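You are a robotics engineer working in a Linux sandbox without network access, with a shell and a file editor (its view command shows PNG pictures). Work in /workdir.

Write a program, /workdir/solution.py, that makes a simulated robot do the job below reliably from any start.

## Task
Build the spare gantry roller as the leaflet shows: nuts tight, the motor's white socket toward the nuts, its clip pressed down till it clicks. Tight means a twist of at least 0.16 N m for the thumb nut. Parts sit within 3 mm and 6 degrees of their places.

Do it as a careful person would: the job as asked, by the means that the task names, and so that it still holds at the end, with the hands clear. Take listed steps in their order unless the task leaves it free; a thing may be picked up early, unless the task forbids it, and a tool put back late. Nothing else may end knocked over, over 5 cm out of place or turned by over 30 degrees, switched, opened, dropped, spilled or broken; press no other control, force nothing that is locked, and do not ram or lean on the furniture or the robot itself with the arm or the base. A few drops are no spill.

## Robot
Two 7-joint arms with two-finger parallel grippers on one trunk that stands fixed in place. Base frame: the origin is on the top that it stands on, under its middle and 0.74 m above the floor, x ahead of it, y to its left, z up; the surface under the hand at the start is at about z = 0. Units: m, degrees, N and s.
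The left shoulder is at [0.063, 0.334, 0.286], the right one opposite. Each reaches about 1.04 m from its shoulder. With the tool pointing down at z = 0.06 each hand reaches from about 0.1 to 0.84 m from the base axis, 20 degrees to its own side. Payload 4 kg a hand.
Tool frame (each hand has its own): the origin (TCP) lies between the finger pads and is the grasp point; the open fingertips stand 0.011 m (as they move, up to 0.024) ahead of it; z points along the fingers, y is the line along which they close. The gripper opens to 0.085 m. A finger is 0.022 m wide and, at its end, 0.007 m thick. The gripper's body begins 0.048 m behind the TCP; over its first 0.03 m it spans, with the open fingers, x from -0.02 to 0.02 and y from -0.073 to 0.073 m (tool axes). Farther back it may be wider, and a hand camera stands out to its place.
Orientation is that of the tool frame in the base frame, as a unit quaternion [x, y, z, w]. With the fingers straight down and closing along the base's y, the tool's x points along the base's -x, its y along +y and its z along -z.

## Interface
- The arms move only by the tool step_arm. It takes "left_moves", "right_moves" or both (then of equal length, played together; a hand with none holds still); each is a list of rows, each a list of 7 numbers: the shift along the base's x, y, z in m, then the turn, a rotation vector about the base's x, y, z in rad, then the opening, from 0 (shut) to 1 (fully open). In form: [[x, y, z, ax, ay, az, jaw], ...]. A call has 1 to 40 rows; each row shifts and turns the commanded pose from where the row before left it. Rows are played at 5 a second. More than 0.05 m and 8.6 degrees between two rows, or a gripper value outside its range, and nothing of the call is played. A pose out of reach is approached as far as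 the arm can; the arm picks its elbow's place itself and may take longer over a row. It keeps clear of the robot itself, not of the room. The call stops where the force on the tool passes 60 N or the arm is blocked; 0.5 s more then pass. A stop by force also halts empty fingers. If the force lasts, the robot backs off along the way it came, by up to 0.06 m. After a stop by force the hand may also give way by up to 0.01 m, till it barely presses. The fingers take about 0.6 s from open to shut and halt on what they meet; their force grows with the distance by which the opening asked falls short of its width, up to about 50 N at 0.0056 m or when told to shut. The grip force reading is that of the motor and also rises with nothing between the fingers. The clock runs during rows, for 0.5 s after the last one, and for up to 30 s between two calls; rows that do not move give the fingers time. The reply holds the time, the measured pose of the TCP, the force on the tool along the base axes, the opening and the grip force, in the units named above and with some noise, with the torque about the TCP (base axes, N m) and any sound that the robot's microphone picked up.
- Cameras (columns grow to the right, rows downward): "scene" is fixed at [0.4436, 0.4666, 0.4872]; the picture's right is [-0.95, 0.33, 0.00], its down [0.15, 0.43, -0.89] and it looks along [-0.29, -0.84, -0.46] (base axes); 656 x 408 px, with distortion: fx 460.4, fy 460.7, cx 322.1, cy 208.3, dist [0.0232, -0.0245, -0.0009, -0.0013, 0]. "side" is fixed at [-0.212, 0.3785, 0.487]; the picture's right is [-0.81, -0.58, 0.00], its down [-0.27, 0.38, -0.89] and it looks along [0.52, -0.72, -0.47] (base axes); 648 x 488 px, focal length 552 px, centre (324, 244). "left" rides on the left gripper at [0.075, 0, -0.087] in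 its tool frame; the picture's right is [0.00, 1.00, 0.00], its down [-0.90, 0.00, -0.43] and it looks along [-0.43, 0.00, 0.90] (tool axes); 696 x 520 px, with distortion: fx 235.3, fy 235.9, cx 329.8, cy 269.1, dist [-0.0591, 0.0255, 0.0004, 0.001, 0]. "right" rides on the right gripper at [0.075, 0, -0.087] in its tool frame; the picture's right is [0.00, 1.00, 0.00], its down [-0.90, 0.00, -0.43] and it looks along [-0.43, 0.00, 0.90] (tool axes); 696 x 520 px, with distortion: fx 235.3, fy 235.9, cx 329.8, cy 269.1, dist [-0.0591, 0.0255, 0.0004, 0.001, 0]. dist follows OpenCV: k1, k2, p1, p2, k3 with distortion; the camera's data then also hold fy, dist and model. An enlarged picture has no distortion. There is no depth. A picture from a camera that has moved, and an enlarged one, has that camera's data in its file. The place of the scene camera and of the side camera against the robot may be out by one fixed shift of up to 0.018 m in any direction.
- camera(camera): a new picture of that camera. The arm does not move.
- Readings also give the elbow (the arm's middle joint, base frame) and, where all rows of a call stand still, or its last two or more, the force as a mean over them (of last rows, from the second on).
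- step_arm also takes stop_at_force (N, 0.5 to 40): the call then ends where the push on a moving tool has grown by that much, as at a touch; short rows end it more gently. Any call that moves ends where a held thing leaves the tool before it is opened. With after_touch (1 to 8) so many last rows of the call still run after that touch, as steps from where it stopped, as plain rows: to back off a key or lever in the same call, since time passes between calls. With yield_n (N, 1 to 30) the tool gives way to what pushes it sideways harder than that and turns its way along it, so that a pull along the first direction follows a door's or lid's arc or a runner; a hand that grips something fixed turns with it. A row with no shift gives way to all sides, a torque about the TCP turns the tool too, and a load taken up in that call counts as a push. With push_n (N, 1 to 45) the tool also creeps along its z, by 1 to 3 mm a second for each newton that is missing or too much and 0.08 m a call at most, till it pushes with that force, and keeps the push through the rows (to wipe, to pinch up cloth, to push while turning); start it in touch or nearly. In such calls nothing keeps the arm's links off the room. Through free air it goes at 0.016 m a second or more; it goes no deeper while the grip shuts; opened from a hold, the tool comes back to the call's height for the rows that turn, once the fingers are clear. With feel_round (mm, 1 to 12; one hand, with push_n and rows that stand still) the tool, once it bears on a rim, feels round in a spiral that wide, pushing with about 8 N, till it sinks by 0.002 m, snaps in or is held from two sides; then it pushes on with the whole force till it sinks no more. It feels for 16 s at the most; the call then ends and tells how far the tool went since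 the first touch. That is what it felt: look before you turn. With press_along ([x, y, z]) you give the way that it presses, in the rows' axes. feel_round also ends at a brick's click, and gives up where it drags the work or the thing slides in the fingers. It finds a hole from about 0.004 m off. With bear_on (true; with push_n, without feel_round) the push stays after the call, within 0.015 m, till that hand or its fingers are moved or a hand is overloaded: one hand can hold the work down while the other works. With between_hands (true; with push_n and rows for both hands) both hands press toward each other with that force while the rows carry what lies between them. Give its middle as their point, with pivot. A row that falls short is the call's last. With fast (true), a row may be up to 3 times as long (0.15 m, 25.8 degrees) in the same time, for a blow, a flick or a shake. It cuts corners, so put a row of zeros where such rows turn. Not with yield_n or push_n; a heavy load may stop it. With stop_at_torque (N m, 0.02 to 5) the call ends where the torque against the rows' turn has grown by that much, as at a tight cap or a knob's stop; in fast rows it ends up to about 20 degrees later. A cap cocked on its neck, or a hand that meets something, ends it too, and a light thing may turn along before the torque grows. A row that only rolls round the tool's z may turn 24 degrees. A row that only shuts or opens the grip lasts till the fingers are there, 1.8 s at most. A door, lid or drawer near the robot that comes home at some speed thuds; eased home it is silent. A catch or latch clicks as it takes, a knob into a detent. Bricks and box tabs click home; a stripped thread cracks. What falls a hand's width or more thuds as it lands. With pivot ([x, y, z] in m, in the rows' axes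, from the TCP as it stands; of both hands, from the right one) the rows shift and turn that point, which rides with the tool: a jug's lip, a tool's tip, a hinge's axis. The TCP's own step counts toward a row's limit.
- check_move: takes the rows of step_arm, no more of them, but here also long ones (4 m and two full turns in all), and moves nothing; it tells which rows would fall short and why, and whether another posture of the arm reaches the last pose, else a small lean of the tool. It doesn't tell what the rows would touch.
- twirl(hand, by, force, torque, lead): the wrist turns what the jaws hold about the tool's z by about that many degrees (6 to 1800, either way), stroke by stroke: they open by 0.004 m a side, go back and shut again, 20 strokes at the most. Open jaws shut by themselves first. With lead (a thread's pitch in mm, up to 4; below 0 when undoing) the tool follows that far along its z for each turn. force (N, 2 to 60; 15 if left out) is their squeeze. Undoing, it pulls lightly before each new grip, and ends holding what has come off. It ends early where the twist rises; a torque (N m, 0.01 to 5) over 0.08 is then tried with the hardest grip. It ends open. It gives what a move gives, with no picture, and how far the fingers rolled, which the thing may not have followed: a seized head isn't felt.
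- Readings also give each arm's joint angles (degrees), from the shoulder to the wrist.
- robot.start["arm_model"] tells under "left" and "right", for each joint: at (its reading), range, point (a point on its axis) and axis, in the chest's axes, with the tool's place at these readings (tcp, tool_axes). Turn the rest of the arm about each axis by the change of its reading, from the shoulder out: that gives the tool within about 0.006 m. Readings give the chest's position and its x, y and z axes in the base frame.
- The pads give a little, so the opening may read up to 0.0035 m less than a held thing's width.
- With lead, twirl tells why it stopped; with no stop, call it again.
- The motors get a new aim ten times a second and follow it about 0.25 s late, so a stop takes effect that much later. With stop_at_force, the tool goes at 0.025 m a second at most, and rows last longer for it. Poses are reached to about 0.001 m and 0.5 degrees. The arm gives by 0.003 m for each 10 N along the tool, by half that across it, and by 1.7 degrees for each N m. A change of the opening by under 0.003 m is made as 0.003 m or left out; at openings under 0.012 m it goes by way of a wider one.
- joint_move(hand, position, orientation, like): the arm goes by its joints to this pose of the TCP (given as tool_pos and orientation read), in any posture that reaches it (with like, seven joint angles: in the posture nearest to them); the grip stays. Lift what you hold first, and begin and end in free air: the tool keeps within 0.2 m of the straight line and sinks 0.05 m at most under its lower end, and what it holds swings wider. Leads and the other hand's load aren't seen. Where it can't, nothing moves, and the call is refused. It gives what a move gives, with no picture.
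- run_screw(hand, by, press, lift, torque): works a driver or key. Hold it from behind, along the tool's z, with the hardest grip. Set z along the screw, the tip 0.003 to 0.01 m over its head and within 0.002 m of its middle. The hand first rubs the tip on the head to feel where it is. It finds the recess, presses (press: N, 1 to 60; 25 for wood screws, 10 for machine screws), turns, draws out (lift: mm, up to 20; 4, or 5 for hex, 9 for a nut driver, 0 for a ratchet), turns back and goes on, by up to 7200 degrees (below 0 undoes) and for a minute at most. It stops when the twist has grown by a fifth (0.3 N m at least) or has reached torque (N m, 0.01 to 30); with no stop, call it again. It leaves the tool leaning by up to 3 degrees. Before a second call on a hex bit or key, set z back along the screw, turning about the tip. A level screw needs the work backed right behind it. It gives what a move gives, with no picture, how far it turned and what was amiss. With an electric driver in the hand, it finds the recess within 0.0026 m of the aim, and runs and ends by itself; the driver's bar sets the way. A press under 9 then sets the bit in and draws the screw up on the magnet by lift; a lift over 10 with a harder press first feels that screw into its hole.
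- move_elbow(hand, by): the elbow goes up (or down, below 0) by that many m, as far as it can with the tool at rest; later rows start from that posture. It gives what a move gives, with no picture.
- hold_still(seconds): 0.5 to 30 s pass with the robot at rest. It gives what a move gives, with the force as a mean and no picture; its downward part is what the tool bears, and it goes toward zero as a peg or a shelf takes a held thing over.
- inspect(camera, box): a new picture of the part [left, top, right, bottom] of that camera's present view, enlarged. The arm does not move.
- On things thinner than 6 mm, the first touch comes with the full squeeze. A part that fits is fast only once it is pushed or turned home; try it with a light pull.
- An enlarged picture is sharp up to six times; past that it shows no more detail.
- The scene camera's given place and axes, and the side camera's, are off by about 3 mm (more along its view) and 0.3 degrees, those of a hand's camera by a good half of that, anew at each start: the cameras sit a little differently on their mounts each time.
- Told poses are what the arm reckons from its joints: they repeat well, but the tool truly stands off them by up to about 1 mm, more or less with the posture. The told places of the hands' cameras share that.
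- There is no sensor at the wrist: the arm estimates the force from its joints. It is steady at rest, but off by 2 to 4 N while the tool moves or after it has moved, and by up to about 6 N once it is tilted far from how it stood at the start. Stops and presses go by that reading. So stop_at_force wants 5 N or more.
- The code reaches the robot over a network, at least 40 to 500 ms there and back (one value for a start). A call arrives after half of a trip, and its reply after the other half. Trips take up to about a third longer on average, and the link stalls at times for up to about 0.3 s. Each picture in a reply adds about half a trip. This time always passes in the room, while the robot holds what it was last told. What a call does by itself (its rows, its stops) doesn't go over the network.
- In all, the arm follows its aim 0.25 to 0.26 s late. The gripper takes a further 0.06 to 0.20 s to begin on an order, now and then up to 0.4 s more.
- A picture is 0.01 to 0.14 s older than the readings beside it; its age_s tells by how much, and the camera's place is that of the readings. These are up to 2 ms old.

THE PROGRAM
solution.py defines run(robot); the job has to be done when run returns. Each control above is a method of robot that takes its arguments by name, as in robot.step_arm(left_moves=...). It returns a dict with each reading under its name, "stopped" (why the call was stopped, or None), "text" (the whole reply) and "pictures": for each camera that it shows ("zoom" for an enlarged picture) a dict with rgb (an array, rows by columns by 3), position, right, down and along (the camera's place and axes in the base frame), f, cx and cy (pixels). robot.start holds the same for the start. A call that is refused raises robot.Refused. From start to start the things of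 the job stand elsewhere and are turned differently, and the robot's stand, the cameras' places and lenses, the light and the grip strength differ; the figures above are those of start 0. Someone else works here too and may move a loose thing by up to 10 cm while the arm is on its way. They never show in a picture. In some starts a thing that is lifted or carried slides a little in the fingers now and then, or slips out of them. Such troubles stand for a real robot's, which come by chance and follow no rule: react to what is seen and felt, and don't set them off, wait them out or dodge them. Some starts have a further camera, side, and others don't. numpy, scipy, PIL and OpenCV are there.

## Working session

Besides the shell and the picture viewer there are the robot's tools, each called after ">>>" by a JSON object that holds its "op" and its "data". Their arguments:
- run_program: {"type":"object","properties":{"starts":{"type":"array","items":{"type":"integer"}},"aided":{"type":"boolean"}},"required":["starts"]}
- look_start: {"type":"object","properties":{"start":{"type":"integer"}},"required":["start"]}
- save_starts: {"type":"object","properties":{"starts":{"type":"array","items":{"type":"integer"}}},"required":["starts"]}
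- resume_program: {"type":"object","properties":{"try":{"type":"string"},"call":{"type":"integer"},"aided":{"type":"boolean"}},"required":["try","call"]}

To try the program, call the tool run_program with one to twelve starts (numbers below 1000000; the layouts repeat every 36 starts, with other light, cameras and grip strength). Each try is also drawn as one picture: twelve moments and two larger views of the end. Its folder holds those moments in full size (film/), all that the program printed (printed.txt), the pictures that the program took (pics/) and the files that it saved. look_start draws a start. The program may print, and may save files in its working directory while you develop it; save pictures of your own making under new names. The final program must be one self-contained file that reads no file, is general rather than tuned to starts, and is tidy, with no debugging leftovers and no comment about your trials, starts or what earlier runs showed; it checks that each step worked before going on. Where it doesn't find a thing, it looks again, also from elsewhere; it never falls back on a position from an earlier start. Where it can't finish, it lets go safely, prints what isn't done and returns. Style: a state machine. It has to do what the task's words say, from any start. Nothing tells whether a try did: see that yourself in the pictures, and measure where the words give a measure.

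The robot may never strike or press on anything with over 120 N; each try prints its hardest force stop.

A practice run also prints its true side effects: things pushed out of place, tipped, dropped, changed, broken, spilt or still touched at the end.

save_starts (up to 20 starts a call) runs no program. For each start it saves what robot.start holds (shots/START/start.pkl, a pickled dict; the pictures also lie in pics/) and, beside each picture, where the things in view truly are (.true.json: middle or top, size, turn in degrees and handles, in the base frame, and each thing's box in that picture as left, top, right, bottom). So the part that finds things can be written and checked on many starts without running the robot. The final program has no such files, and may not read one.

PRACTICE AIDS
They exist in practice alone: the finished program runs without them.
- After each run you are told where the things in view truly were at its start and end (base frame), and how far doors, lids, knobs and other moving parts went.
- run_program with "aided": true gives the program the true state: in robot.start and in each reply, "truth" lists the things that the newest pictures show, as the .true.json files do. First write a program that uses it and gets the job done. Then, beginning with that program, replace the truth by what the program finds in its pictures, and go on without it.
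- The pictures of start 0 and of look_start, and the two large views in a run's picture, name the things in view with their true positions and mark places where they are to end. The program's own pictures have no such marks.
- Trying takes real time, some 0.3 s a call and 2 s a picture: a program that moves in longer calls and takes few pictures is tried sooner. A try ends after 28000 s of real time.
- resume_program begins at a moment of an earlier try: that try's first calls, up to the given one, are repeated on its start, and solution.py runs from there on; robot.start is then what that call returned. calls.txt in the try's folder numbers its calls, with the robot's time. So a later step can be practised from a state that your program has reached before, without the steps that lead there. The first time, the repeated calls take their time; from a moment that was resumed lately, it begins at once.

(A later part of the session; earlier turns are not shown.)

```bash
cd /workdir && cat src/c_vision.py src/d_arms.py
```

```text
# ---------------------------------------------------------------- seeing

def sample(image, pixels):
    """The image at an array of (column, row) places, which count from the picture's corner."""
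    flat = (pixels.reshape(-1, 2) - 0.5).astype(np.float32)
    padded = np.pad(flat, ((0, -len(flat) % 512), (0, 0))).reshape(-1, 512, 2)
    values = cv2.remap(image, padded, None, cv2.INTER_LINEAR, borderMode=cv2.BORDER_REPLICATE)
    return values.reshape(-1, *image.shape[2:])[:len(flat)].reshape(*pixels.shape[:-1], *image.shape[2:])


def tints(rgb):
    """Warmth, greenness and brightness, all as logarithms."""
    red, green, blue = np.moveaxis(np.log(np.asarray(rgb, np.float32) + 6), -1, 0)
    return np.stack([red - blue, 2 * green - red - blue, (red + green + blue) / 3], -1)


def bench_tint(rgb):
    """The commonest brown of a picture that shows much of the bench."""
    values = tints(cv2.GaussianBlur(rgb, (0, 0), 1.5)[::3, ::3]).reshape(-1, 3)
    brown = values[(values[:, 0] > 0.33) & (values[:, 0] < 1.0) & (values[:, 2] > 3.6)]
    return np.median(brown if len(brown) > 100 else values, axis=0)


def likeness(tint):
    """How well each tint, taken relative to the bench's, matches each of the named colours."""
    def over(value, limit, width):
        return np.clip(0.5 + (value - limit) / width, 0, 1)

    warm, green, level = np.moveaxis(tint, -1, 0)
    neutral = over(warm, -0.88, 0.15) * over(-warm, 0.28, 0.15)
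    return np.stack([
        neutral * over(level, -0.45, 0.4),
        over(-warm, 0.82, 0.2) * over(level, -1.1, 0.4),
        over(warm, 0.25, 0.2),
        np.maximum(over(-level, 0.8, 0.4), neutral * over(-level, -0.1, 0.4)),
        over(warm, -0.4, 0.15) * over(-warm, 0.05, 0.1) * over(level, 0.1, 0.3),
        over(-abs(warm), -0.21, 0.1) * over(-abs(green), -0.17, 0.1) * over(level, -1.3, 0.4),
    ], -1).astype(np.float32)


class View:
    """One picture, with its camera and with the solids that may hide things from it."""

    def __init__(self, picture, bench=None, blockers=()):
        self.rgb = picture["rgb"]
        axes = np.array([picture[name] for name in ("right", "down", "along")]).T
        self.pose = frame(Rotation.from_matrix(axes).as_matrix(), picture["position"])
        self.focal = np.array([picture["f"], picture.get("fy", picture["f"])])
        self.centre = np.array([picture["cx"], picture["cy"]])
        self.lens = np.array(picture.get("dist", np.zeros(5)), float)
        self.size = np.array(self.rgb.shape[1::-1])
        self.bench = bench_tint(self.rgb) if bench is None else bench
        self.blockers = list(blockers)
        self.tones = {}

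    @property
    def eye(self):
        return self.pose[:3, 3]

    def project(self, points):
        local = (points - self.eye) @ self.pose[:3, :3]
        flat = local[..., :2] / np.maximum(local[..., 2:], 1e-4)
        if self.lens.any():
            k1, k2, p1, p2, k3 = self.lens
            square = np.minimum((flat ** 2).sum(-1, keepdims=True), 4)
            radial = 1 + square * (k1 + square * (k2 + square * k3))
            skew = 2 * np.clip(flat @ (p2, p1), -0.1, 0.1)[..., None]
            flat = flat * (radial + skew) + square * (p2, p1)
        return flat * self.focal + self.centre

    def inside(self, pixels, margin=2):
        return ((pixels > margin) & (pixels < self.size - margin)).all(-1)

    def pixel_size(self, point):
        return max((point - self.eye) @ self.pose[:3, 2], 0.02) / self.focal[0]

    def tone(self, blur):
        """The picture's square root, blurred by about so many pixels, and its slope noise."""
        level = int(np.clip(round(2 * np.log2(blur)), -1, 8))
        if level not in self.tones:
            image = cv2.GaussianBlur(np.sqrt(self.rgb.astype(np.float32)), (0, 0), 2 ** (level / 2))
            noise = np.median(norm(image[::4, 2::4] - image[::4, :-2:4])) / 2
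            self.tones[level] = image, noise + 0.02 / 2 ** (level / 2)
        return self.tones[level]

    def colours_at(self, pixels, blur):
        return likeness(tints(sample(self.tone(blur)[0], pixels) ** 2) - self.bench)

    def match(self, points, tangents, reach):
        """Looks across each edge sample for the picture's edge: place, normal and trust."""
        pixels = self.project(points)
        along = unit(self.project(points + 1e-4 * tangents) - pixels)
        across = along[:, ::-1] * (1, -1)
        reach = max(reach / self.pixel_size(points.mean(0)), 1.2)
        stride = max(0.5, reach / 6)
        image, noise = self.tone(1.5 * stride)
        offsets = np.arange(-11, 12) * stride
        lanes = np.array([-2, 0, 2]) * stride
        strips = sample(image, pixels[:, None, None] + offsets[:, None] * across[:, None, None]
                        + lanes[:, None, None] * along[:, None, None])
        profile = strips.mean(1)
        slope = norm(profile[:, 2:] - profile[:, :-2]) / (2 * stride)
        askew = norm(strips[:, 2] - strips[:, 0])[:, 2:-2] / (4 * stride)
        before, peak, after = slope[:, :-2], slope[:, 1:-1], slope[:, 2:]
        trust = peak ** 2 / (peak ** 2 + 6 * askew ** 2 + (3 * noise) ** 2) * (peak >= before) * (peak > after)
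        merit = trust * peak ** 0.4 * np.exp(-0.5 * (offsets[2:-2] / reach) ** 2)
        best = np.arange(len(points)), merit.argmax(1)
        bend = np.minimum(before[best] - 2 * peak[best] + after[best], -1e-9)
        offset = offsets[2:-2][best[1]] + stride * np.clip((before[best] - after[best]) / (2 * bend), -0.5, 0.5)
        return pixels + offset[:, None] * across, across, trust[best]

    def chart(self, xs, ys, height, blockers):
        """The picture laid flat on a level plane, as layers of edge direction and of colour."""
        grain = xs[1] - xs[0]
        points = np.stack(np.broadcast_arrays(xs[:, None], ys[None, :], height), -1)
        pixels = self.project(points)
        seen = self.inside(pixels)
        if not seen.any():
            return None
        blur = 0.55 * grain / self.pixel_size(points[seen].mean(0))
        image = sample(self.tone(blur)[0], pixels)
        seen[seen] = ~hidden(points[seen], self.eye, blockers)
        slope_x, slope_y = np.gradient(image, axis=(0, 1))
        xx, yy, xy = (cv2.GaussianBlur((a * b).sum(-1), (0, 0), 0.7)
                      for a, b in ((slope_x, slope_x), (slope_y, slope_y), (slope_x, slope_y)))
        strength = xx + yy + 0.3 ** 2
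        colours = np.moveaxis(likeness(tints(image ** 2) - self.bench), -1, 0)
        return np.concatenate([[(yy - xx) / strength, -2 * xy / strength], colours]) * seen


def search(views, shape, poses, reach, grain, blockers=(), count=1):
    """Slides the shape over level planes, in each of the poses, by up to reach in x and y.

    Returns the best few (score, pose) pairs that lie apart from each other.
    """
    middle = poses[0][:3, 3]
    body = np.vstack([solid.corners for solid in shape.solids])
    height = np.percentile(carry(poses[0], shape.rims[:, :3])[:, 2], 75)
    spans = np.ceil(np.broadcast_to(reach, 2) / grain).astype(int)
    rim = int((1.3 * norm(body).max() + max(norm(pose[:2, 3] - middle[:2]) for pose in poses)) / grain) + 2
    xs, ys = (centre + np.arange(-span - rim, span + rim + 1) * grain for centre, span in zip(middle, spans))
    rows, columns = 2 * spans + 1
    scores = np.zeros((len(poses), rows, columns), np.float32)
    for view in views:
        layers = view.chart(xs, ys, height, [*view.blockers, *blockers])
        if layers is None:
            continue

        def cells(points):
            flat = view.eye + (points - view.eye) * ((height - view.eye[2]) / (points[:, 2:] - view.eye[2]))
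            return (flat[:, :2] - middle[:2]) / grain + rim

        for pose, score in zip(poses, scores):
            points, tangents, weights = shape.edges(pose, view.eye)
            thin = slice(None, None, max(1, len(points) // 90))
            points, tangents, weights = carry(pose, points[thin]), tangents[thin] @ pose[:3, :3].T, weights[thin]
            places = cells(points)
            along = cells(points + 1e-4 * tangents) - places
            angles = 2 * np.arctan2(along[:, 1], along[:, 0])
            spots, colours = shape.colours(pose, view.eye)
            weights = 0.65 * weights / max(weights.sum(), 1)
            terms = [*zip(itertools.repeat(0), places, weights * np.cos(angles)),
                     *zip(itertools.repeat(1), places, weights * np.sin(angles)),
                     *zip(2 + colours, cells(carry(pose, spots)), itertools.repeat(0.35 / max(len(spots), 1)))]
            for layer, (row, column), weight in terms:
                row, column = int(round(row)), int(round(column))
                if 0 <= row <= 2 * rim and 0 <= column <= 2 * rim:
                    score += np.float32(weight) * layers[layer, row:row + rows, column:column + columns]
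    best, which = scores.max(0) / len(views), scores.argmax(0)
    apart = int(0.5 * norm(body).max() / grain) + 1
    found = []
    for _ in range(count):
        row, column = np.unravel_index(best.argmax(), best.shape)
        offset = (np.array([row, column]) - spans) * grain
        found.append((float(best[row, column]), shift(*offset) @ poses[which[row, column]]))
        best[max(row - apart, 0):row + apart + 1, max(column - apart, 0):column + apart + 1] = -1
    return found


@dataclass
class Fit:
    pose: np.ndarray
    support: float = 0.0    # share of the expected edges that the pictures show
    colour: float = 0.0     # share of the patches that have the expected colour
    seen: float = 0.0       # share of the thing's edges that lie in plain view
    bonus: float = 0.0

    @property
    def score(self):
        return self.support * (0.4 + 0.6 * self.colour) * min(1.0, 0.4 + self.seen) + self.bonus


def leeway(sideways, vertical, tilt, yaw):
    """How far a fit may be expected to move a pose, from millimetres and degrees."""
    return np.array([sideways * MM, sideways * MM, vertical * MM, tilt * DEG, tilt * DEG, yaw * DEG])


def fit(views, shape, guess, slack, reaches, blockers=()):
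    """Pulls the shape's edges onto the pictures' edges, within ever smaller reaches (mm)."""
    pose, matches, seen = guess, [], 0.0
    for reach in np.array(reaches) * MM:
        matches, seen = [], 0.0
        for view in views:
            points, tangents, weights = shape.edges(pose, view.eye)
            world = carry(pose, points)
            keep = view.inside(view.project(world), 4)
            keep &= ~hidden(world, view.eye, [*view.blockers, *blockers], -0.3 * MM)
            if keep.sum() >= 8:
                seen = max(seen, weights[keep].sum() / weights.sum())
                matches.append((view, points[keep], weights[keep],
                                *view.match(world[keep], tangents[keep] @ pose[:3, :3].T, reach)))
        for _ in range(3):
            stiffness = np.diag(slack ** -2.0)
            pull = stiffness @ step_between(pose, guess)
            for view, points, weights, places, across, trust in matches:
                world = carry(pose, points)
                pixels = view.project(world)
                size = view.pixel_size(pose[:3, 3])
                gaps = ((places - pixels) * across).sum(1) * size
                slopes = ((view.project(world + 1e-5 * np.eye(3)[:, None]) - pixels) * across).sum(2).T * size / 1e-5
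                slopes = np.c_[slopes, np.cross(world - pose[:3, 3], slopes)]
                spread = max(reach / 3, size / 2)
                firmness = weights * trust / (spread ** 2 + gaps ** 2) * min(1, 60 / len(points))
                stiffness += slopes.T @ (slopes * firmness[:, None])
                pull += slopes.T @ (firmness * gaps)
            pose = nudged(pose, np.linalg.solve(stiffness, pull))
    if not matches:
        return Fit(guess)
    shown, expected, colours = 0.0, 0.0, []
    for view, points, weights, places, across, trust in matches:
        size = view.pixel_size(pose[:3, 3])
        gaps = ((places - view.project(carry(pose, points))) * across).sum(1) * size
        shown += (weights * trust * np.exp(-0.5 * (gaps / np.hypot(0.25 * MM, 0.6 * size)) ** 2)).sum()
        expected += weights.sum()
        spots, wanted = shape.colours(pose, view.eye, [*view.blockers, *blockers])
        pixels = view.project(carry(pose, spots))
        keep = view.inside(pixels)
        if keep.any():
            colours += list(view.colours_at(pixels[keep], 0.5 * MM / size)[np.arange(keep.sum()), wanted[keep]])
    return Fit(pose, shown / expected, np.mean(colours) if colours else 0.5, seen)


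# ---------------------------------------------------------------- the robot

class Trouble(Exception):
    """A step did not work out."""


class Refusal(Trouble):
    """The robot would not make a move."""


FULL_GAP = 0.0853
POINT_DOWN = np.diag([-1.0, 1, -1, 1])
CAMERA = shift(0.075, 0, -0.087) @ turn("y", -25.46) @ turn("z", 90)    # in the tool's frame, as built
STAR = unit(np.array([way for way in itertools.product((-1.0, 0, 1), repeat=3) if any(way)]))
WRIST_BALLS = np.array(
    [(0, 0, z, 44) for z in (-112, -135, -160, -190, -220, -250, -280)] + [(-41, 0, z, 19) for z in (-86, -101, -116)]
    + [(81, 0, -97, 24), (55, 0, -100, 18)] + [(58, y, z, 27) for y in (-26, 0, 26) for z in (-140, -165)]) * MM


def fingertip(gap):
    """How far the fingertips stand ahead of the TCP."""
    return 0.011 + 0.93 * (np.sqrt(0.057 ** 2 - (gap / 2 - 0.005) ** 2) - 0.0429)


@functools.lru_cache(maxsize=None)
def gripper(gap_mm):
    """The gripper at an opening, in the tool frame: as solids and as balls (x, y, z, radius)."""
    inner, tip, link = gap_mm / 2, fingertip(gap_mm * MM) / MM, 62 + 11 * gap_mm / 85
    sections = np.array([(11, inner, inner + 7, tip), (11, inner, inner + 7, tip - 5),
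                         (11, inner, inner + 12, tip - 7), (11, inner, inner + 18, tip - 34),
                         (15, inner + 2, inner + 28, tip - 42), (19, 8, link, -65), (19, 0, link, -90)])
    solids, balls = [box(-20, 20, -40, 40, -92, -48)], [WRIST_BALLS]
    for side, (lower, upper) in itertools.product((1, -1), zip(sections, sections[1:])):
        ends = [raised(rectangle(-half, half, y0, y1), z) * (1, side, 1) * MM for half, y0, y1, z in (lower, upper)]
        solids.append(Solid(np.vstack(ends)))
        spacing, radius = (6, 0) if upper[3] > tip - 35 else (14, 2 * MM)
        for share in np.arange(0, 1, 1 / np.ceil((lower[3] - upper[3]) / spacing / 1.5)):
            corners = ends[0] + share * (ends[1] - ends[0])
            for a, b in zip(corners, np.roll(corners, 1, 0)):
                points = np.linspace(a, b, int(np.ceil(norm(b - a) / MM / spacing)), endpoint=False)
                balls.append(raised(points, radius))
    return solids, np.vstack(balls)


def rod(start, end, radius):
    return Solid(np.vstack([start + radius * STAR, end + radius * STAR]))


def turns(axis, angles):
    skew = np.cross(np.eye(3), axis)
    angles = np.asarray(angles)[..., None, None]
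    return np.eye(3) + np.sin(angles) * skew + (1 - np.cos(angles)) * (skew @ skew)


class Arm:
    """The kinematics of one arm. Joint angles are in degrees, one posture to a row."""

    def __init__(self, model, chest):
        points = np.array([*model["point"], model["tcp"]]) + chest
        axes, tool = unit(np.array(model["axis"], float)), np.array(model["tool_axes"]).T
        for j, angle in enumerate(model["at"]):
            back = turns(axes[j], -angle * DEG)
            points[j + 1:] = (points[j + 1:] - points[j]) @ back.T + points[j]
            axes[j + 1:] = axes[j + 1:] @ back.T
            tool = back @ tool
        self.points, self.axes, self.tool = points, axes.round(), tool.round()
        self.limits = np.array(model["range"])
        self.shoulder = np.array([*points[0, :2], points[1, 2]])
        self.upper, self.fore, self.wrist = np.diff(points[1::2, 2])

    def chain(self, joints):
        """The joints' places with the TCP last, the joints' axes, and the tool's axes."""
        joints = np.atleast_2d(joints) * DEG
        spin, places, axes = np.eye(3), [np.tile(self.points[0], (len(joints), 1))], []
        for j in range(7):
            spin = spin @ turns(self.axes[j], joints[:, j])
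            axes.append(spin @ self.axes[j])
            places.append(places[-1] + spin @ (self.points[j + 1] - self.points[j]))
        return np.stack(places, 1), np.stack(axes, 1), spin @ self.tool

    def tool_pose(self, joints):
        places, _, tools = self.chain(joints)
        return frame(tools[0], places[0, 7])

    def solve(self, joints, pose):
        """The postures nearest to the given ones that reach the pose, and whether they do."""
        for _ in range(5):
            places, axes, tools = self.chain(joints)
            spin = Rotation.from_matrix(pose[:3, :3] @ tools.transpose(0, 2, 1)).as_rotvec()
            error = np.c_[pose[:3, 3] - places[:, 7], spin]
            rates = np.concatenate([np.cross(axes, places[:, 7:] - places[:, :7]), axes], 2)
            normal = rates.transpose(0, 2, 1) @ rates + 1e-5 * np.eye(6)
            joints = joints + (rates @ np.linalg.solve(normal, error[..., None]))[..., 0] / DEG
        return joints, norm(error) < 2e-3

    def postures(self, pose, swivels=np.arange(-60, 61, 12.0)):
        """Elbow-up postures for the pose, and how far each swings the elbow aside."""
        span = pose[:3, 3] - pose[:3, 2] * self.wrist - self.shoulder
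        length, along = norm(span), unit(span)
        if not self.upper - self.fore + 0.01 < length < self.upper + self.fore - 0.012:
            return np.zeros((0, 7)), np.zeros(0)
        ahead = (self.upper ** 2 - self.fore ** 2 + length ** 2) / (2 * length)
        side = unit(np.cross((0, 0, 1), along))
        aside = np.outer(np.cos(swivels * DEG), np.cross(along, side)) + np.outer(np.sin(swivels * DEG), side)
        elbows = np.tile(ahead * along + np.sqrt(self.upper ** 2 - ahead ** 2) * aside, (2, 1))
        lean = np.repeat((1, -1), len(swivels))
        y_axis, z_axis = np.eye(3)[1:]
        first = np.arctan2(lean * elbows[:, 1], lean * elbows[:, 0])
        second = lean * np.arccos(np.clip(elbows[:, 2] / self.upper, -1, 1))
        spin = turns(z_axis, first) @ turns(y_axis, second)
        fore = np.einsum("nji,nj->ni", spin, span - elbows)
        third, fourth = np.arctan2(fore[:, 1], fore[:, 0]), np.arccos(np.clip(fore[:, 2] / self.fore, -1, 1))
        rest = (spin @ turns(z_axis, third) @ turns(y_axis, fourth)).transpose(0, 2, 1) @ pose[:3, :3] @ self.tool.T
        joints = np.c_[first, second, third, fourth, np.arctan2(rest[:, 1, 2], rest[:, 0, 2]),
                       np.arccos(np.clip(rest[:, 2, 2], -1, 1)), np.arctan2(rest[:, 2, 1], -rest[:, 2, 0])]
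        joints, reached = self.solve(joints / DEG * self.axes.sum(1), pose)
        keep = reached & (self.slack(joints) > 1.5) & (abs(joints[:, 2]) < 120)
        return joints[keep], abs(np.tile(swivels, 2))[keep]

    def rolled(self, joints, pose, rolls):
        """The postures that the arm picks by itself while the tool rolls from the pose through these angles."""
        postures = [joints[None]]
        for roll in rolls:
            postures.append(self.solve(postures[-1], pose @ turn("z", roll))[0])
        return np.vstack(postures)[1:]

    def slack(self, joints, margins=0):
        return (np.minimum(joints - self.limits[:, 0], self.limits[:, 1] - joints) - margins).min(-1)

    def balls(self, joints, tool_balls):
        """Centres and radii of balls that cover the links and the given balls of the tool."""
        places, _, tools = self.chain(joints)
        links = [places[:, a] + share * (places[:, b] - places[:, a])
                 for a, b, shares in ((1, 3, (0.45, 0.6, 0.75, 0.88, 1)), (3, 5, (0.17, 0.34, 0.5, 0.67, 0.84, 1)))
                 for share in shares]
        held = tool_balls[:, :3] @ tools.transpose(0, 2, 1) + places[:, 7:]
        radii = np.r_[0.06, 0.06, 0.064, 0.07, 0.075, 0.07, 0.06, 0.055, 0.055, 0.06, 0.062, tool_balls[:, 3]]
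        return np.concatenate([np.stack(links, 1), held], 1), radii

    def solids(self, joints):
        places, _, tools = self.chain(joints)
        shoulder, elbow, wrist, tcp = places[0, 1::2]
        ahead, camera = tools[0, :, 2], tools[0, :, 0]
        return [rod(shoulder, elbow, 0.066), rod(elbow, wrist, 0.06), rod(wrist, tcp - 0.1 * ahead, 0.05),
                rod(tcp - 0.15 * ahead + 0.03 * camera, tcp - 0.04 * ahead, 0.075)]


class Link:
    """The line to the robot, with its latest readings."""

    def __init__(self, robot):
        self.robot, self.readings = robot, dict(robot.start)
        self.clicked = False    # whether a catch has been heard to take

    def call(self, control, **arguments):
        try:
            reply = getattr(self.robot, control)(**arguments)
        except self.robot.Refused as refusal:
            raise Refusal(f"{control} was refused: {refusal}") from refusal
        self.readings.update(reply)
        self.clicked |= bool(re.search("heard:.*(snap|click)", reply["text"]))
        return reply


class Hand:
    """One arm with its gripper and its camera."""

    def __init__(self, name, link):
        self.name, self.link = name, link
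        start = link.robot.start
        self.arm = Arm(start["arm_model"][name], np.array(start["chest position"]))
        self.jaw = min(1.0, self.gap / FULL_GAP)
        self.first_view = View(start["pictures"][name], blockers=self.solids())
        self.offset = step_between(self.first_view.pose, self.pose @ CAMERA)    # of the camera's told places
        self.camera, self.calibrated = CAMERA, False
        self.order = self.pose    # the pose last commanded, from which further rows count

    def reading(self, name):
        return np.array(self.link.readings[f"{self.name}_{name}"], float)

    @property
    def pose(self):
        return frame(Rotation.from_quat(self.reading("orientation")).as_matrix(), self.reading("tool_pos"))

    @property
    def joints(self):
        return self.reading("joint angles")

    @property
    def gap(self):
        return float(self.reading("finger_gap"))

    def solids(self, pose=None, gap=None):
        parts = gripper(round((self.gap if gap is None else gap) / MM))[0]
        return [solid.moved(self.pose if pose is None else pose) for solid in parts]

    def rows(self, start, goal, pace):
        step = step_between(start, goal)
        count = int(np.ceil(max(norm(step[:3]) / pace, norm(step[3:]) / (8.1 * DEG), 1)))
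        return [[*map(float, step / count), self.jaw]] * count

    def play(self, rows, **options):
        """Plays rows; returns the first reply that tells of a stop, or else the last."""
        for first in range(0, len(rows), 40):
            batch = rows[first:first + 40]
            reply = self.link.call("step_arm", **{self.name + "_moves": batch}, **options)
            path = list(itertools.accumulate(np.repeat(np.array(batch)[:, :6] / 10, 10, 0), nudged, initial=self.order))
            if reply["stopped"]:
                nearest = min(path, key=lambda pose: norm(step_between(pose, self.pose) * (1, 1, 1, 0.1, 0.1, 0.1)))
                self.order = nearest if "row's line" in reply["stopped"] else self.pose
                break
            self.order = self.pose if "push_n" in options else path[-1]
        return reply

    def still(self, count):
        return [[0.0] * 6 + [self.jaw]] * count

    def jaws(self, gap):
        """The row that brings the fingers to a gap, which later rows then keep."""
        self.jaw = float(np.clip(gap / FULL_GAP, 0, 1))
        return self.still(1)

    def roll(self, degrees, pace=16):
        """Rows that roll the tool about its z."""
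        count = max(int(np.ceil(abs(degrees) / pace)), 1)
        return [[0.0] * 3 + [*map(float, self.order[:3, 2] * degrees * DEG / count), self.jaw]] * count

    def through(self, legs):
        poses = [self.order] + [pose for pose, _ in legs]
        return [row for start, (goal, pace) in zip(poses, legs) for row in self.rows(start, goal, pace)]

    def check(self, reply):
        if reply["stopped"]:
            raise Trouble(f"the {self.name} arm was stopped: {reply['stopped']}")

    def move(self, *legs):
        """Moves straight through (pose, metres per row) legs."""
        self.check(self.play(self.through(legs)))

    def feel(self, *legs, force=6):
        """Moves likewise, but slowly and only up to a touch; tells whether there was one."""
        reply = self.play(self.through(legs) + self.still(1), stop_at_force=force)
        if "as much as was asked" in (reply["stopped"] or ""):
            return True
        self.check(reply)
        if norm(step_between(self.order, self.pose)[:3]) > 5 * MM:
            raise Trouble(f"the {self.name} arm fell short")
        return False

    def set_gap(self, gap):
        self.play(self.jaws(gap) + self.still(1))

    def swing(self, pose, joints):
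        reply = self.link.call("joint_move", hand=self.name, position=pose[:3, 3].tolist(), like=joints.tolist(),
                               orientation=Rotation.from_matrix(pose[:3, :3]).as_quat().tolist())
        self.order = self.pose if reply["stopped"] else pose
        self.check(reply)

    def settle(self):
        self.link.call("hold_still", seconds=0.5)

    def viewpoint(self, pose):
        """The camera as it would stand at a pose of the tool, for planning a picture."""
        view = copy.copy(self.first_view)
        view.pose = pose @ self.camera
        return view

    def window(self, points):
        """The box, shaped like the picture and at least a sixth of it, that holds the points."""
        view = self.viewpoint(self.pose)
        pixels = view.project(points)
        half = view.size * np.clip((np.ptp(pixels, axis=0) / view.size).max(), 1 / 6, 1) / 2
        middle = np.clip((pixels.min(0) + pixels.max(0)) / 2, half, view.size - half)
        return np.r_[middle - half, middle + half]

    def picture(self, window=None, blockers=()):
        if window is None:
            picture = self.link.call("camera", camera=self.name)["pictures"][self.name]
        else:
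            corners = [int(round(value)) for value in window]
            picture = self.link.call("inspect", camera=self.name, box=corners)["pictures"]["zoom"]
        view = View(picture, self.first_view.bench, [*self.solids(), *blockers])
        view.pose = nudged(view.pose, self.offset) @ inverse(CAMERA) @ self.camera
        return view
```

```bash
cd /workdir && cat src/e_planning.py src/f_bench.py
```

```text
# ---------------------------------------------------------------- the room and the ways through it

MAST = [prism(circle(53, count=12), 0, 42), prism(circle(47, count=12), 42, 88), box(-112, 73, -28, 28, 85, 115),
        Solid(np.vstack([raised(rectangle(-10, 28, -16, 16), 110), raised(rectangle(-230, -180, -16, 16), 900)]) * MM)]
SHOULDER = Solid(np.vstack([raised(circle(radius, count=12), z) for radius, z in ((58, 235), (64, 241), (64, 332), (58, 338))]) * MM)
ARM_BASES = [solid.moved(shift(0.06, y)) for y in (0.33, -0.33)
             for solid in (prism(circle(47, count=12), 0, 235), SHOULDER, box(-58, -30, -25, 25, 0, 100))]
NEXT_WORKPLACE = box(170, 600, 560, 1300, 0, 300)
STEEPEST = 52    # degrees that the tool may lean from upright
SWEEP = 125      # degrees that it may roll to either side while it turns a nut


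@dataclass(eq=False)
class Part:
    shape: Shape
    pose: np.ndarray
    score: float = 1.0
    seated: bool = False

    def solids(self):
        return self.shape.placed(self.pose)


class Room:
    """What the arms must keep clear of."""

    def __init__(self):
        self.jig = None
        self.furniture, self.walls, self.parts = [], [], []
        self.ghosts = []    # sightings that came to nothing
        self.tried = []     # poses of the tool that have not led on with the present part
        self.clutter = None

    def tall_things(self):
        return MAST + ARM_BASES + self.furniture

    def seated_things(self):
        return [solid for part in self.parts if part.seated for solid in part.solids()]

    def small_things(self, without=None):
        solids = [] if self.jig is None else JIG.placed(self.jig)
        return solids + [solid for part in self.parts if part is not without for solid in part.solids()]

    def on_jig(self, pose):
        return norm((pose - self.jig)[:2, 3]) < 0.09

    def trim_clutter(self, part):
        """The map errs on the safe side; where a part is seen to lie, the ground is no higher than its foot."""
        if self.clutter is not None:
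            points, foot = self.clutter.data, min(solid.corners[:, 2].min() for solid in part.solids())
            points = points[(norm((points - part.pose[:3, 3])[:, :2]) > 0.035) | (points[:, 2] < foot - 0.003)]
            self.clutter = cKDTree(points) if len(points) else None

    def gauge(self, without=None, extra=(), cap=0.04):
        """A function that gives the least clearance in each row of a set of balls."""
        tall, small = self.tall_things() + self.walls + list(extra), self.small_things(without)

        def clearance(centres, radii):
            points, sizes = centres.reshape(-1, 3), np.broadcast_to(radii, centres.shape[:-1]).ravel()
            free = distance_to(tall, points, cap + radii.max()) - sizes - 0.003
            low = np.flatnonzero(points[:, 2] - sizes < 0.125 + cap)
            if len(low):
                reach = cap + sizes[low].max()
                near = distance_to(small, points[low], reach)
                if self.clutter is not None:
                    near = np.minimum(near, self.clutter.query(points[low], distance_upper_bound=reach)[0] - 0.002)
                free[low] = np.minimum(free[low], near - sizes[low])
            return np.minimum(free, cap).reshape(centres.shape[:-1]).min(-1)

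        return clearance


@dataclass
class Reach:
    """A way to bring the tool to a pose: by the joints to the hover, then straight on."""
    tool: np.ndarray
    hover: np.ndarray
    joints: np.ndarray
    cost: float


def travel_time(start, end):
    return abs(np.asarray(end) - start).max(-1) / 20 + abs(np.asarray(end) - start).sum(-1) / 200


def outline_balls(shape, pose):
    points = np.vstack([shape.rims[::3, :3], *(solid.corners[::2] for solid in shape.solids)])
    return raised(carry(pose, points), 0)


class Planner:
    """Chooses postures and routes, and keeps the idle arm out of the way. Costs are in seconds."""

    def __init__(self, room, hands):
        self.room, self.hands = room, hands
        self.dice = np.random.default_rng(0)
        self.working = hands[1]

    def other(self, hand):
        return next(other for other in self.hands if other is not hand)

    def change_cost(self, hand):
        return 6 * (hand is not self.working) + 10 * (not hand.calibrated)

    def hand_cost(self, clearance, tool, hover, balls):
        """The cost of the tool's straight way from the hover; infinite where it would touch."""
        way = hover[:3, 3] - tool[:3, 3]
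        centres = carry(tool, balls[:, :3])
        if (centres[:, 2] - balls[:, 3] * 1.1).min() < 0.5 * MM:
            return np.inf
        free = clearance(centres + np.array([0, 0.15, 0.35, 0.65, 1])[:, None, None] * way, balls[:, 3]).min()
        return np.inf if free < 0.7 * MM else 6 * max(0.0, 1 - free / 0.012) + 25 * max(0.0, 1 - free / 0.004) ** 2

    def reach(self, hand, clearance, tool, hover, cost=0.0):
        """The arm's best posture for a straight way between hover and tool, or None."""
        arm = hand.arm
        low, swivel = arm.postures(tool)
        if not len(low):
            return None
        high, reached = arm.solve(low, hover)
        slack = np.minimum(arm.slack(low), arm.slack(high))
        free = clearance(*arm.balls(np.vstack([low, high]), WRIST_BALLS[3:7])).reshape(2, -1).min(0)
        costs = swivel / 25 + np.maximum(0, 14 - slack) ** 2 / 12 + 12 * (1 - free / 0.04) ** 2
        costs[~reached | (slack < 1.5) | (free < 0.002)] = np.inf
        best = (costs + 0.3 * travel_time(hand.joints, high)).argmin()
        return Reach(tool, hover, high[best], cost + costs[best]) if np.isfinite(costs[best]) else None

    def quickest(self, options, rise=0.0, tries=12):
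        """Of (cost, hand, tool) options, the best hand and reach; the tool comes down by rise from a free place."""
        clearance, balls, found = self.room.gauge(), gripper(85)[1], []
        for cost, hand, tool in sorted(options, key=lambda option: option[0]):
            hover = shift(z=rise) @ tool
            if clearance(carry(hover, balls[None, :, :3]), balls[:, 3])[0] > 0.02:
                reach = self.reach(hand, clearance, tool, hover, cost + self.dice.uniform(0, 1))
                if reach:
                    found.append((reach.cost + travel_time(hand.joints, reach.joints), hand, reach))
            if len(found) == tries:
                break
        if not found:
            raise Trouble("no arm can get there")
        return min(found, key=lambda option: option[0])[1:]

    def roll_range(self, hand, nut, tool, gap):
        """How far the open hand may roll back and onward from the tool's pose, in degrees."""
        arm, idle = hand.arm, self.other(hand)
        clearance = self.room.gauge(nut, idle.arm.solids(idle.joints))
        middle = arm.rolled(hand.joints, tool, np.linspace(spin_to(tool, hand.pose), 0, 15))[-1]
        ends = []
        for rolls in (np.arange(0, -SWEEP - 1, -5), np.arange(0, SWEEP + 1, 5)):
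            postures = arm.rolled(middle, tool, rolls)
            free = ((arm.slack(postures, (8, 8, 8, 0, 8, 4, 8)) > 0) & (clearance(*arm.balls(postures, WRIST_BALLS)) > 0.008)
                    & (clearance(*arm.balls(postures, gripper(round(gap / MM))[1])) > 0.7 * MM))
            ends.append(rolls[1:][np.logical_and.accumulate(free[1:])].tolist())
        return min(ends[0], default=0), max(ends[1], default=0)

    def passable(self, hand, clearance, balls, start, end):
        """Whether the joints' straight way is one the robot takes, and clear of everything."""
        places = hand.arm.chain(np.linspace(start, end, 12))[0][:, 7]
        line = unit(places[-1] - places[0])
        along = np.clip((places - places[0]) @ line, 0, norm(places[-1] - places[0]))
        if norm(places - places[0] - np.outer(along, line)).max() > 0.18:
            return False
        if places[:, 2].min() < places[[0, -1], 2].min() - 0.04:
            return False
        count = int(max(norm(np.diff(places, axis=0)).sum() / 0.012, abs(end - start).max() / 6)) + 3
        centres, radii = hand.arm.balls(np.linspace(start, end, count), balls)
        free = np.minimum(clearance(centres, radii), (centres[..., 2] - radii).min(1))
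        steps = np.arange(count)
        wanted = np.minimum(free[0] + 0.002 * steps, free[-1] + 0.002 * steps[::-1]) - 0.002
        return bool((free >= np.minimum(wanted, 0.012)).all())

    def route(self, hand, goal, clearance, balls, roundabout=False):
        """Postures that lead from the present one to the goal, or None."""
        arm, start = hand.arm, hand.joints

        def passable(a, b):
            return self.passable(hand, clearance, balls, a, b)

        def lifted(joints, rise):
            above, reached = arm.solve(joints[None], shift(z=rise) @ arm.tool_pose(joints))
            return [above[0]] if reached[0] and arm.slack(above[0]) > 2 else []

        if not roundabout and passable(start, goal):
            return [goal]
        outward, inward = [[start]], [[goal]]
        for rise in (0.04, 0.1, 0.18):
            outward += [[start, via] for via in lifted(start, rise) if passable(start, via)]
            inward += [[via, goal] for via in lifted(goal, rise) if passable(via, goal)]
            for out, back in sorted(itertools.product(outward, inward), key=lambda pair: len(pair[0] + pair[1])):
                if not roundabout and len(out + back) > 2 and passable(out[-1], back[0]):
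                    return out[1:] + back
        scatter = self.dice.normal(size=(800, 7)) * self.dice.uniform(5, 35, (800, 1))
        vias = start + self.dice.uniform(0.1, 0.9, (800, 1)) * (goal - start) + scatter
        vias = vias[arm.slack(vias) > 4]
        vias = vias[(arm.chain(vias)[0][:, 7, 2] > 0.15) & (clearance(*arm.balls(vias, balls[::4])) > 0.025)]
        for via in vias[np.argsort(travel_time(start, vias) + travel_time(goal, vias) + self.dice.uniform(0, 2, len(vias)))][:80]:
            outward.sort(key=lambda out: len(out) + travel_time(out[-1], via))
            inward.sort(key=lambda back: len(back) + travel_time(back[0], via))
            out = next((out + [via] for out in outward[:4] if passable(out[-1], via)), None)
            back = next(([via] + back for back in inward[:4] if passable(via, back[0])), None)
            if out and back:
                return out[1:] + back[1:]
            outward += filter(None, [out])
            inward += filter(None, [back])
        return None

    def stride(self, hand, joints, pose=None, splits=3):
        """One move by the joints; where the robot refuses it, the same way in two halves."""
        try:
            hand.swing(hand.arm.tool_pose(joints) if pose is None else pose, joints)
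        except Refusal:
            if not splits:
                raise
            self.stride(hand, (hand.joints + joints) / 2, None, splits - 1)
            self.stride(hand, joints, pose, splits - 1)

    def follow(self, hand, route, last_pose=None):
        for joints in route[:-1]:
            self.stride(hand, joints)
        self.stride(hand, route[-1], last_pose)

    def make_way(self, idle, busy, postures, margin):
        """Parks the idle arm where the busy one, in all those postures, stays a margin off."""
        centres, radii = busy.arm.balls(postures, gripper(85)[1][::12])
        swept = cKDTree(centres.reshape(-1, 3))
        balls = gripper(85)[1]

        def room_left(joints):
            own, sizes = idle.arm.balls(joints, balls[::12])
            return (swept.query(own[:, 1:])[0] - sizes[1:]).min(1) - radii.max()

        if room_left(idle.joints)[0] > margin:
            return
        spread = self.dice.uniform(0.3, 1.3, (1500, 1)) * (45, 35, 20, 30, 15, 20, 0)
        spots = idle.joints + self.dice.normal(size=(1500, 7)) * spread
        places = idle.arm.chain(spots)[0]
        spots = spots[(idle.arm.slack(spots) > 12) & (places[:, 3:, 2].min(1) > 0.3) & (places[:, 3:, 0].min(1) > -0.1)]
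        spots = spots[self.room.gauge(cap=0.06)(*idle.arm.balls(spots, balls[::12])) > 0.04]
        costs = travel_time(idle.joints, spots) - 60 * np.minimum(room_left(spots), margin + 0.12)
        clearance = self.room.gauge(extra=busy.arm.solids(busy.joints))
        for spot in spots[np.argsort(costs)][:8]:
            route = self.route(idle, spot, clearance, balls)
            if route:
                self.follow(idle, route)
                return

    def back_away(self, hand, clearance, balls):
        """A short straight move into the freest space above the hand."""
        arm, start, ways = hand.arm, hand.joints, 0.07 * STAR[STAR[:, 2] > 0.1]
        ends = np.vstack([arm.solve(start[None], shift(*way) @ hand.order)[0] for way in ways])
        free = np.array([clearance(*arm.balls(start + share * (ends - start), balls)) for share in (0.15, 0.4, 0.7, 1)])
        merit = np.where((free.min(0) > 0) & (arm.slack(ends) > 2), free.sum(0) + 0.1 * ways[:, 2], -1)
        if merit.max() > 0:
            hand.move((shift(*ways[merit.argmax()]) @ hand.order, 0.02))

    def travel(self, hand, reach, load=None, in_hand=None, later=()):
        """Brings the hand to the reach's hover; load is the part that it holds, at in_hand."""
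        balls = gripper(round(hand.gap / MM))[1]
        if load is not None:
            balls = np.vstack([balls, outline_balls(load.shape, in_hand)])
        idle = self.other(hand)
        low = hand.arm.solve(reach.joints[None], reach.tool)[0]
        stops = [hand.joints, reach.joints, low[0], *later]
        postures = np.vstack([np.linspace(a, b, 8) for a, b in zip(stops, stops[1:])])
        for attempt in range(3):
            with contextlib.suppress(Refusal):
                self.make_way(idle, hand, postures, (0.02, 0.07, 0.12)[attempt])
            clearance = self.room.gauge(load, idle.arm.solids(idle.joints))
            route = self.route(hand, reach.joints, clearance, balls, roundabout=attempt == 2)
            with contextlib.suppress(Refusal):
                if route:
                    return self.follow(hand, route, reach.hover)
            if hand.pose[2, 3] < 0.25:
                self.back_away(hand, clearance, balls)
        raise Trouble(f"no clear route for the {hand.name} arm")


# ---------------------------------------------------------------- finding things on the bench

STOCK = {PLATE: 1, MOTOR: 1, CLIP: 1, WHEEL: 3, NUT: 3, IDLER: 2, SPACER: 6}
ROUND = (WHEEL, NUT, IDLER, SPACER)
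WORK_AREA = np.array([(-0.34, -0.6), (0.38, 0.54)])     # in the jig's frame
ON_SIDE = turn("y", -90)
ON_HEAD = turn("x", 180)
RESTS = {
    PLATE: [shift(z=8.2 * MM)],
    MOTOR: [shift(z=28 * MM), shift(z=21 * MM) @ ON_SIDE @ turn("z", 180)],
    CLIP: [shift(z=9.9 * MM) @ ON_SIDE],
    WHEEL: [shift(z=7 * MM)],
    NUT: [shift(z=9 * MM)],
    IDLER: [shift(z=6 * MM)],
    SPACER: [shift(z=5 * MM)],
}
FALLEN = {
    PLATE: [],
    MOTOR: [shift(z=21 * MM) @ ON_SIDE @ turn("z", roll) for roll in (90, -90)] + [shift(z=48 * MM) @ ON_HEAD],
    CLIP: [np.eye(4)],
    WHEEL: [shift(z=17 * MM) @ ON_SIDE],
    NUT: [shift(z=13.6 * MM) @ ON_SIDE, shift(z=9 * MM) @ ON_HEAD],
    IDLER: [shift(z=8.4 * MM) @ ON_SIDE],
    SPACER: [shift(z=7.5 * MM) @ ON_SIDE],
}


def grid(low, high, spacing):
    xs, ys = (np.arange(a, b, spacing) for a, b in zip(low, high))
    return np.stack(np.broadcast_arrays(xs[:, None], ys[None, :], 0.0), -1)


def sees(view, points, blockers=()):
    result = view.inside(view.project(points)) & ((points - view.eye) @ view.pose[:3, 2] > 0)
    result[result] = ~hidden(points[result], view.eye, [*view.blockers, *blockers])
    return result


def overlooks(view, points, blockers=()):
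    """Which points the view sees steeply enough for parts to be recognised there."""
    return (norm((points - view.eye)[:, :2]) < 0.8 * view.eye[2]) & sees(view, points, blockers)


def bench_shows(view, points, blockers=()):
    """For each point: whether the view sees it, and whether bare bench shows behind it."""
    seen = sees(view, points, blockers)
    return seen, seen & (view.colours_at(view.project(points), 1)[..., TABLE] > 0.5)


def learn_bench(view, jig):
    """Takes the bench's tint from the stretch on either side of the jig."""
    cells = carry(jig, grid((-0.25, -0.5), (0.15, 0.5), 0.01)).reshape(-1, 3)
    cells = cells[sees(view, cells, JIG.placed(jig)[:1])]
    if len(cells) > 200:
        view.bench = np.median(tints(sample(view.tone(1)[0], view.project(cells)) ** 2), axis=0)


def find_jig(views):
    poses = [shift(0.35) @ turn("z", yaw) for yaw in range(-30, 31, 6)]
    fits = [fit([view], JIG, pose, leeway(10, 0.1, 0.1, 5), (8, 5, 3, 2))
            for _, pose in search(views, JIG, poses, (0.3, 0.7), 4 * MM, count=2) for view in views]
    best = max(fits, key=lambda found: found.score)
    return best.pose if best.score > 0.45 else None


def find_leaflet(views, jig):
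    """The leaflet's solid; if it does not show, one that covers all the space beyond the jig."""
    poses = [jig @ shift(0.22) @ turn("z", yaw) for yaw in range(-16, 17, 2)]
    score, pose = search(views, LEAFLET, poses, (0.12, 0.2), 4 * MM)[0]
    if score * len(views) < 0.6:
        return box(140, 460, -320, 320, 0, 290).moved(jig)
    return LEAFLET.placed(fit(views, LEAFLET, pose, leeway(4, 0.1, 0.1, 2), (6, 4, 3)).pose)[0]


def find_walls(views, jig):
    """Walls stand where the bench is seen to end, beyond the jig and to its right."""
    cells = grid((-0.3, -1.0), (0.9, 0.6), 0.006)
    bare = np.any([bench_shows(view, carry(jig, cells))[1] for view in views], axis=0)
    pieces, _ = ndimage.label(ndimage.binary_opening(bare, iterations=3))
    bench = cells[(pieces > 0) & (np.bincount(pieces.ravel())[pieces] > 250)] / MM
    far, right = bench[:, 0].max(initial=300), bench[:, 1].min(initial=-300)
    return [box(far, far + 500, -2000, 2000, 0, 2000).moved(jig), box(-1500, 1500, right - 500, right, 0, 2000).moved(jig)]


def map_clutter(views, room):
    """Points that fill whatever stands on the bench besides the known things."""
    cells = carry(room.jig, grid(*(WORK_AREA + [(0, 0), (0, 0.1)]), 0.004))
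    small = room.small_things()
    known = room.tall_things() + small

    def carve(points):
        seen, bare = np.any([bench_shows(view, points, known) for view in views], axis=0)
        return seen, ~bare

    def before_known_thing(view, points):
        behind = view.eye + (points - view.eye) * view.eye[2] / (view.eye[2] - points[:, 2:])
        return sees(view, points, known) & hidden(behind, view.eye, small, 2 * MM)

    seen, covered = carve(cells + (0, 0, 0.002))
    loose = distance_to(known + room.walls, cells.reshape(-1, 3) + (0, 0, 0.002), 0.01).reshape(seen.shape) > 0.003
    loose &= cells[..., 0] > -0.03
    footprint = ndimage.binary_opening(seen & covered & loose, np.ones((2, 2)))
    footprint = ndimage.binary_dilation(footprint, iterations=4, mask=covered & loose)
    column, points = cells[footprint], []
    for height in np.arange(0.002, 0.06, 0.005):
        column = column[carve(column + (0, 0, height))[1]]
        if height > 0.015:
            column = column[~np.any([before_known_thing(view, column + (0, 0, height)) for view in views], axis=0)]
        if not len(column):
            break
        points.append(column + (0, 0, height))
    return cKDTree(np.vstack(points)) if points else None


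def thinned(clutter, view):
    """The clutter without the points through which the view shows bare bench."""
    points = [] if clutter is None else clutter.data[~bench_shows(view, clutter.data)[1]]
    return cKDTree(points) if len(points) else None


def is_upright(pose):
    return abs(pose[2, 2]) > 0.8


def has_tipped(shape, pose):
    return shape in ROUND and not is_upright(pose)


def headings(shape, pose, step):
    """The turns about the vertical, so many degrees apart, that make a part look different."""
    if shape in ROUND and is_upright(pose):
        return np.arange(0, 36 if shape is NUT else 1, step)
    return np.arange(0, 360 if shape in (PLATE, MOTOR, CLIP, NUT) else 180, step)


def best_of(fits):
    return max(fits, key=lambda found: found.score)


def stands_out(view, shape, pose):
    """The share of the ground round a ring that differs from it in colour."""
    spots = carry(pose, np.vstack([shape.colours(pose, view.eye)[0], (0, 0, 0)]))
    around = pose[:3, 3] + raised(circle(shape.solids[0].radius + 0.006, count=24), 0)
    own, ground = (tints(sample(view.tone(1)[0], view.project(points)) ** 2) for points in (spots, around))
    return np.clip(norm((ground - np.median(own, axis=0)) * (1, 1, 0.4)) / 0.12, 0, 1).mean()


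def rated(view, shape, found):
    """A ring on its side shows few edges, which any straight edge mimics; so its surroundings count too."""
    if has_tipped(shape, found.pose):
        found.bonus = (1.2 * stands_out(view, shape, found.pose) - 1) * found.colour
    return found


def loose_fit(view, shape, pose, blockers, lifts, leans):
    """The best fit from starts at other heights along the line of sight, and at other leans."""
    sight = (pose[:3, 3] - view.eye) / (pose[2, 3] - view.eye[2])
    starts = [nudged(pose, np.r_[lift * MM * sight, lean * DEG, 0]) for lift in lifts for lean in leans]
    reaches = np.array([2, 1.3, 0.8, 0.5]) * shape.pitch
    best = best_of(fit([view], shape, start, leeway(8, 8, 8, 8), reaches, blockers) for start in starts)
    return rated(view, shape, fit([view], shape, best.pose, leeway(5, 5, 5, 5), (1.5, 1, 0.7), blockers))


def pin_down(view, shape, guess, reach, blockers=()):
    """The best fit of a part that lies within reach of the guess, about as the guess has it."""
    grain = max(shape.pitch * MM / 3, view.pixel_size(guess[:3, 3]))

    def fit_among(yaws):
        poses = [nudged(guess, np.array([0, 0, 0, 0, 0, yaw * DEG])) for yaw in yaws]
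        pose = search([view], shape, poses, reach, grain, blockers)[0][1]
        if shape is PLATE:
            return loose_fit(view, shape, pose, blockers, (0, 11), np.vstack([(0, 0), circle(10, count=5)]))
        reaches = np.array([2, 1.2, 0.7]) * grain / MM
        return rated(view, shape, fit([view], shape, pose, leeway(3, 1.5, 0.6, 6), reaches, blockers))

    if has_tipped(shape, guess):
        return best_of(fit_among(yaw + np.array([-6, 0, 6])) for yaw in headings(shape, guess, 18))
    if shape in ROUND:
        return fit_among(headings(shape, guess, 6))
    quarters = (0, 90, 180, 270) if shape is MOTOR and is_upright(guess) else (0,)
    return fit_among([quarter + yaw for quarter in quarters for yaw in (-6, -3, 0, 3, 6)])


def is_gone(view, part, room):
    """Whether the view plainly shows a loose ring's place without the ring."""
    if part.seated or part.shape not in ROUND or not overlooks(view, part.pose[None, :3, 3])[0]:
        return False
    found = pin_down(view, part.shape, part.pose, 0.004, room.small_things(part))
    return found.seen > 0.9 and found.score < 0.35


def recognise(view, shapes, room, fallen=False, level=0.0):
    """The parts of these shapes that the view shows lying loose: on the bench, or at a level on the jig."""
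    cells = carry(room.jig, grid((-0.09, -0.09), (0.1, 0.1), 0.02) if level else grid(*WORK_AREA, 0.02)).reshape(-1, 3)
    cells = cells[sees(view, cells + (0, 0, level))] + (0, 0, level)
    if not len(cells):
        return []
    middle, reach = (cells.min(0) + cells.max(0)) / 2, np.ptp(cells[:, :2], axis=0) / 2 + 0.01
    blockers = [solid for part in room.parts if part.seated or part.shape not in shapes for solid in part.solids()]
    blockers += BASE.placed(room.jig)[1:]
    barred = room.tall_things() + room.walls + JIG.placed(room.jig) + blockers
    parts = []
    for shape in shapes:
        for rest in RESTS[shape] + FALLEN[shape] * fallen:
            poses = [shift(*middle) @ turn("z", yaw) @ rest for yaw in headings(shape, rest, 12)]
            grain, tipped = (1 if shape in ROUND else 2) * MM, has_tipped(shape, rest)
            likely = [pose for score, pose in search([view], shape, poses, reach, grain, blockers, 40 if tipped else STOCK[shape] + 2)
                      if score > 0.3 and distance_to(barred, pose[None, :3, 3], 0.01)[0] > 0.004 * tipped]
            if level:
                likely = [pose for pose in likely if distance_to(barred, raised(pose[None, :2, 3], level - 0.003), 0.01)[0] < 0]
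            if tipped:
                likely = [pose for pose in likely if stands_out(view, shape, pose) > 0.85][:4]
            for pose in likely:
                found = pin_down(view, shape, pose, 4 * grain, blockers)
                part = Part(shape, found.pose, found.score)
                part.score -= 0.15 * sum(ghost.shape is shape and overlap(ghost, part) for ghost in room.ghosts)
                if part.score > 0.4:
                    parts = merged(parts, part)
        if shape not in (IDLER, SPACER):
            blockers = blockers + [solid for part in parts if part.shape is shape for solid in part.solids()]
    return parts


def overlap(part, other):
    middles = [np.mean([solid.middle for solid in each.solids()], axis=0) for each in (part, other)]
    reach = max(min(solid.radius for solid in each.shape.solids[:1]) for each in (part, other))
    return norm((middles[0] - middles[1])[:2]) < min(0.9 * reach, 0.03)


def merged(parts, new):
    """The list with the new sighting added, unless a better one stands in the same place."""
    rivals = [part for part in parts if overlap(part, new)]
    if any(part.seated or part.score >= new.score for part in rivals):
        return parts
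    return [part for part in parts if part not in rivals] + [new]
```

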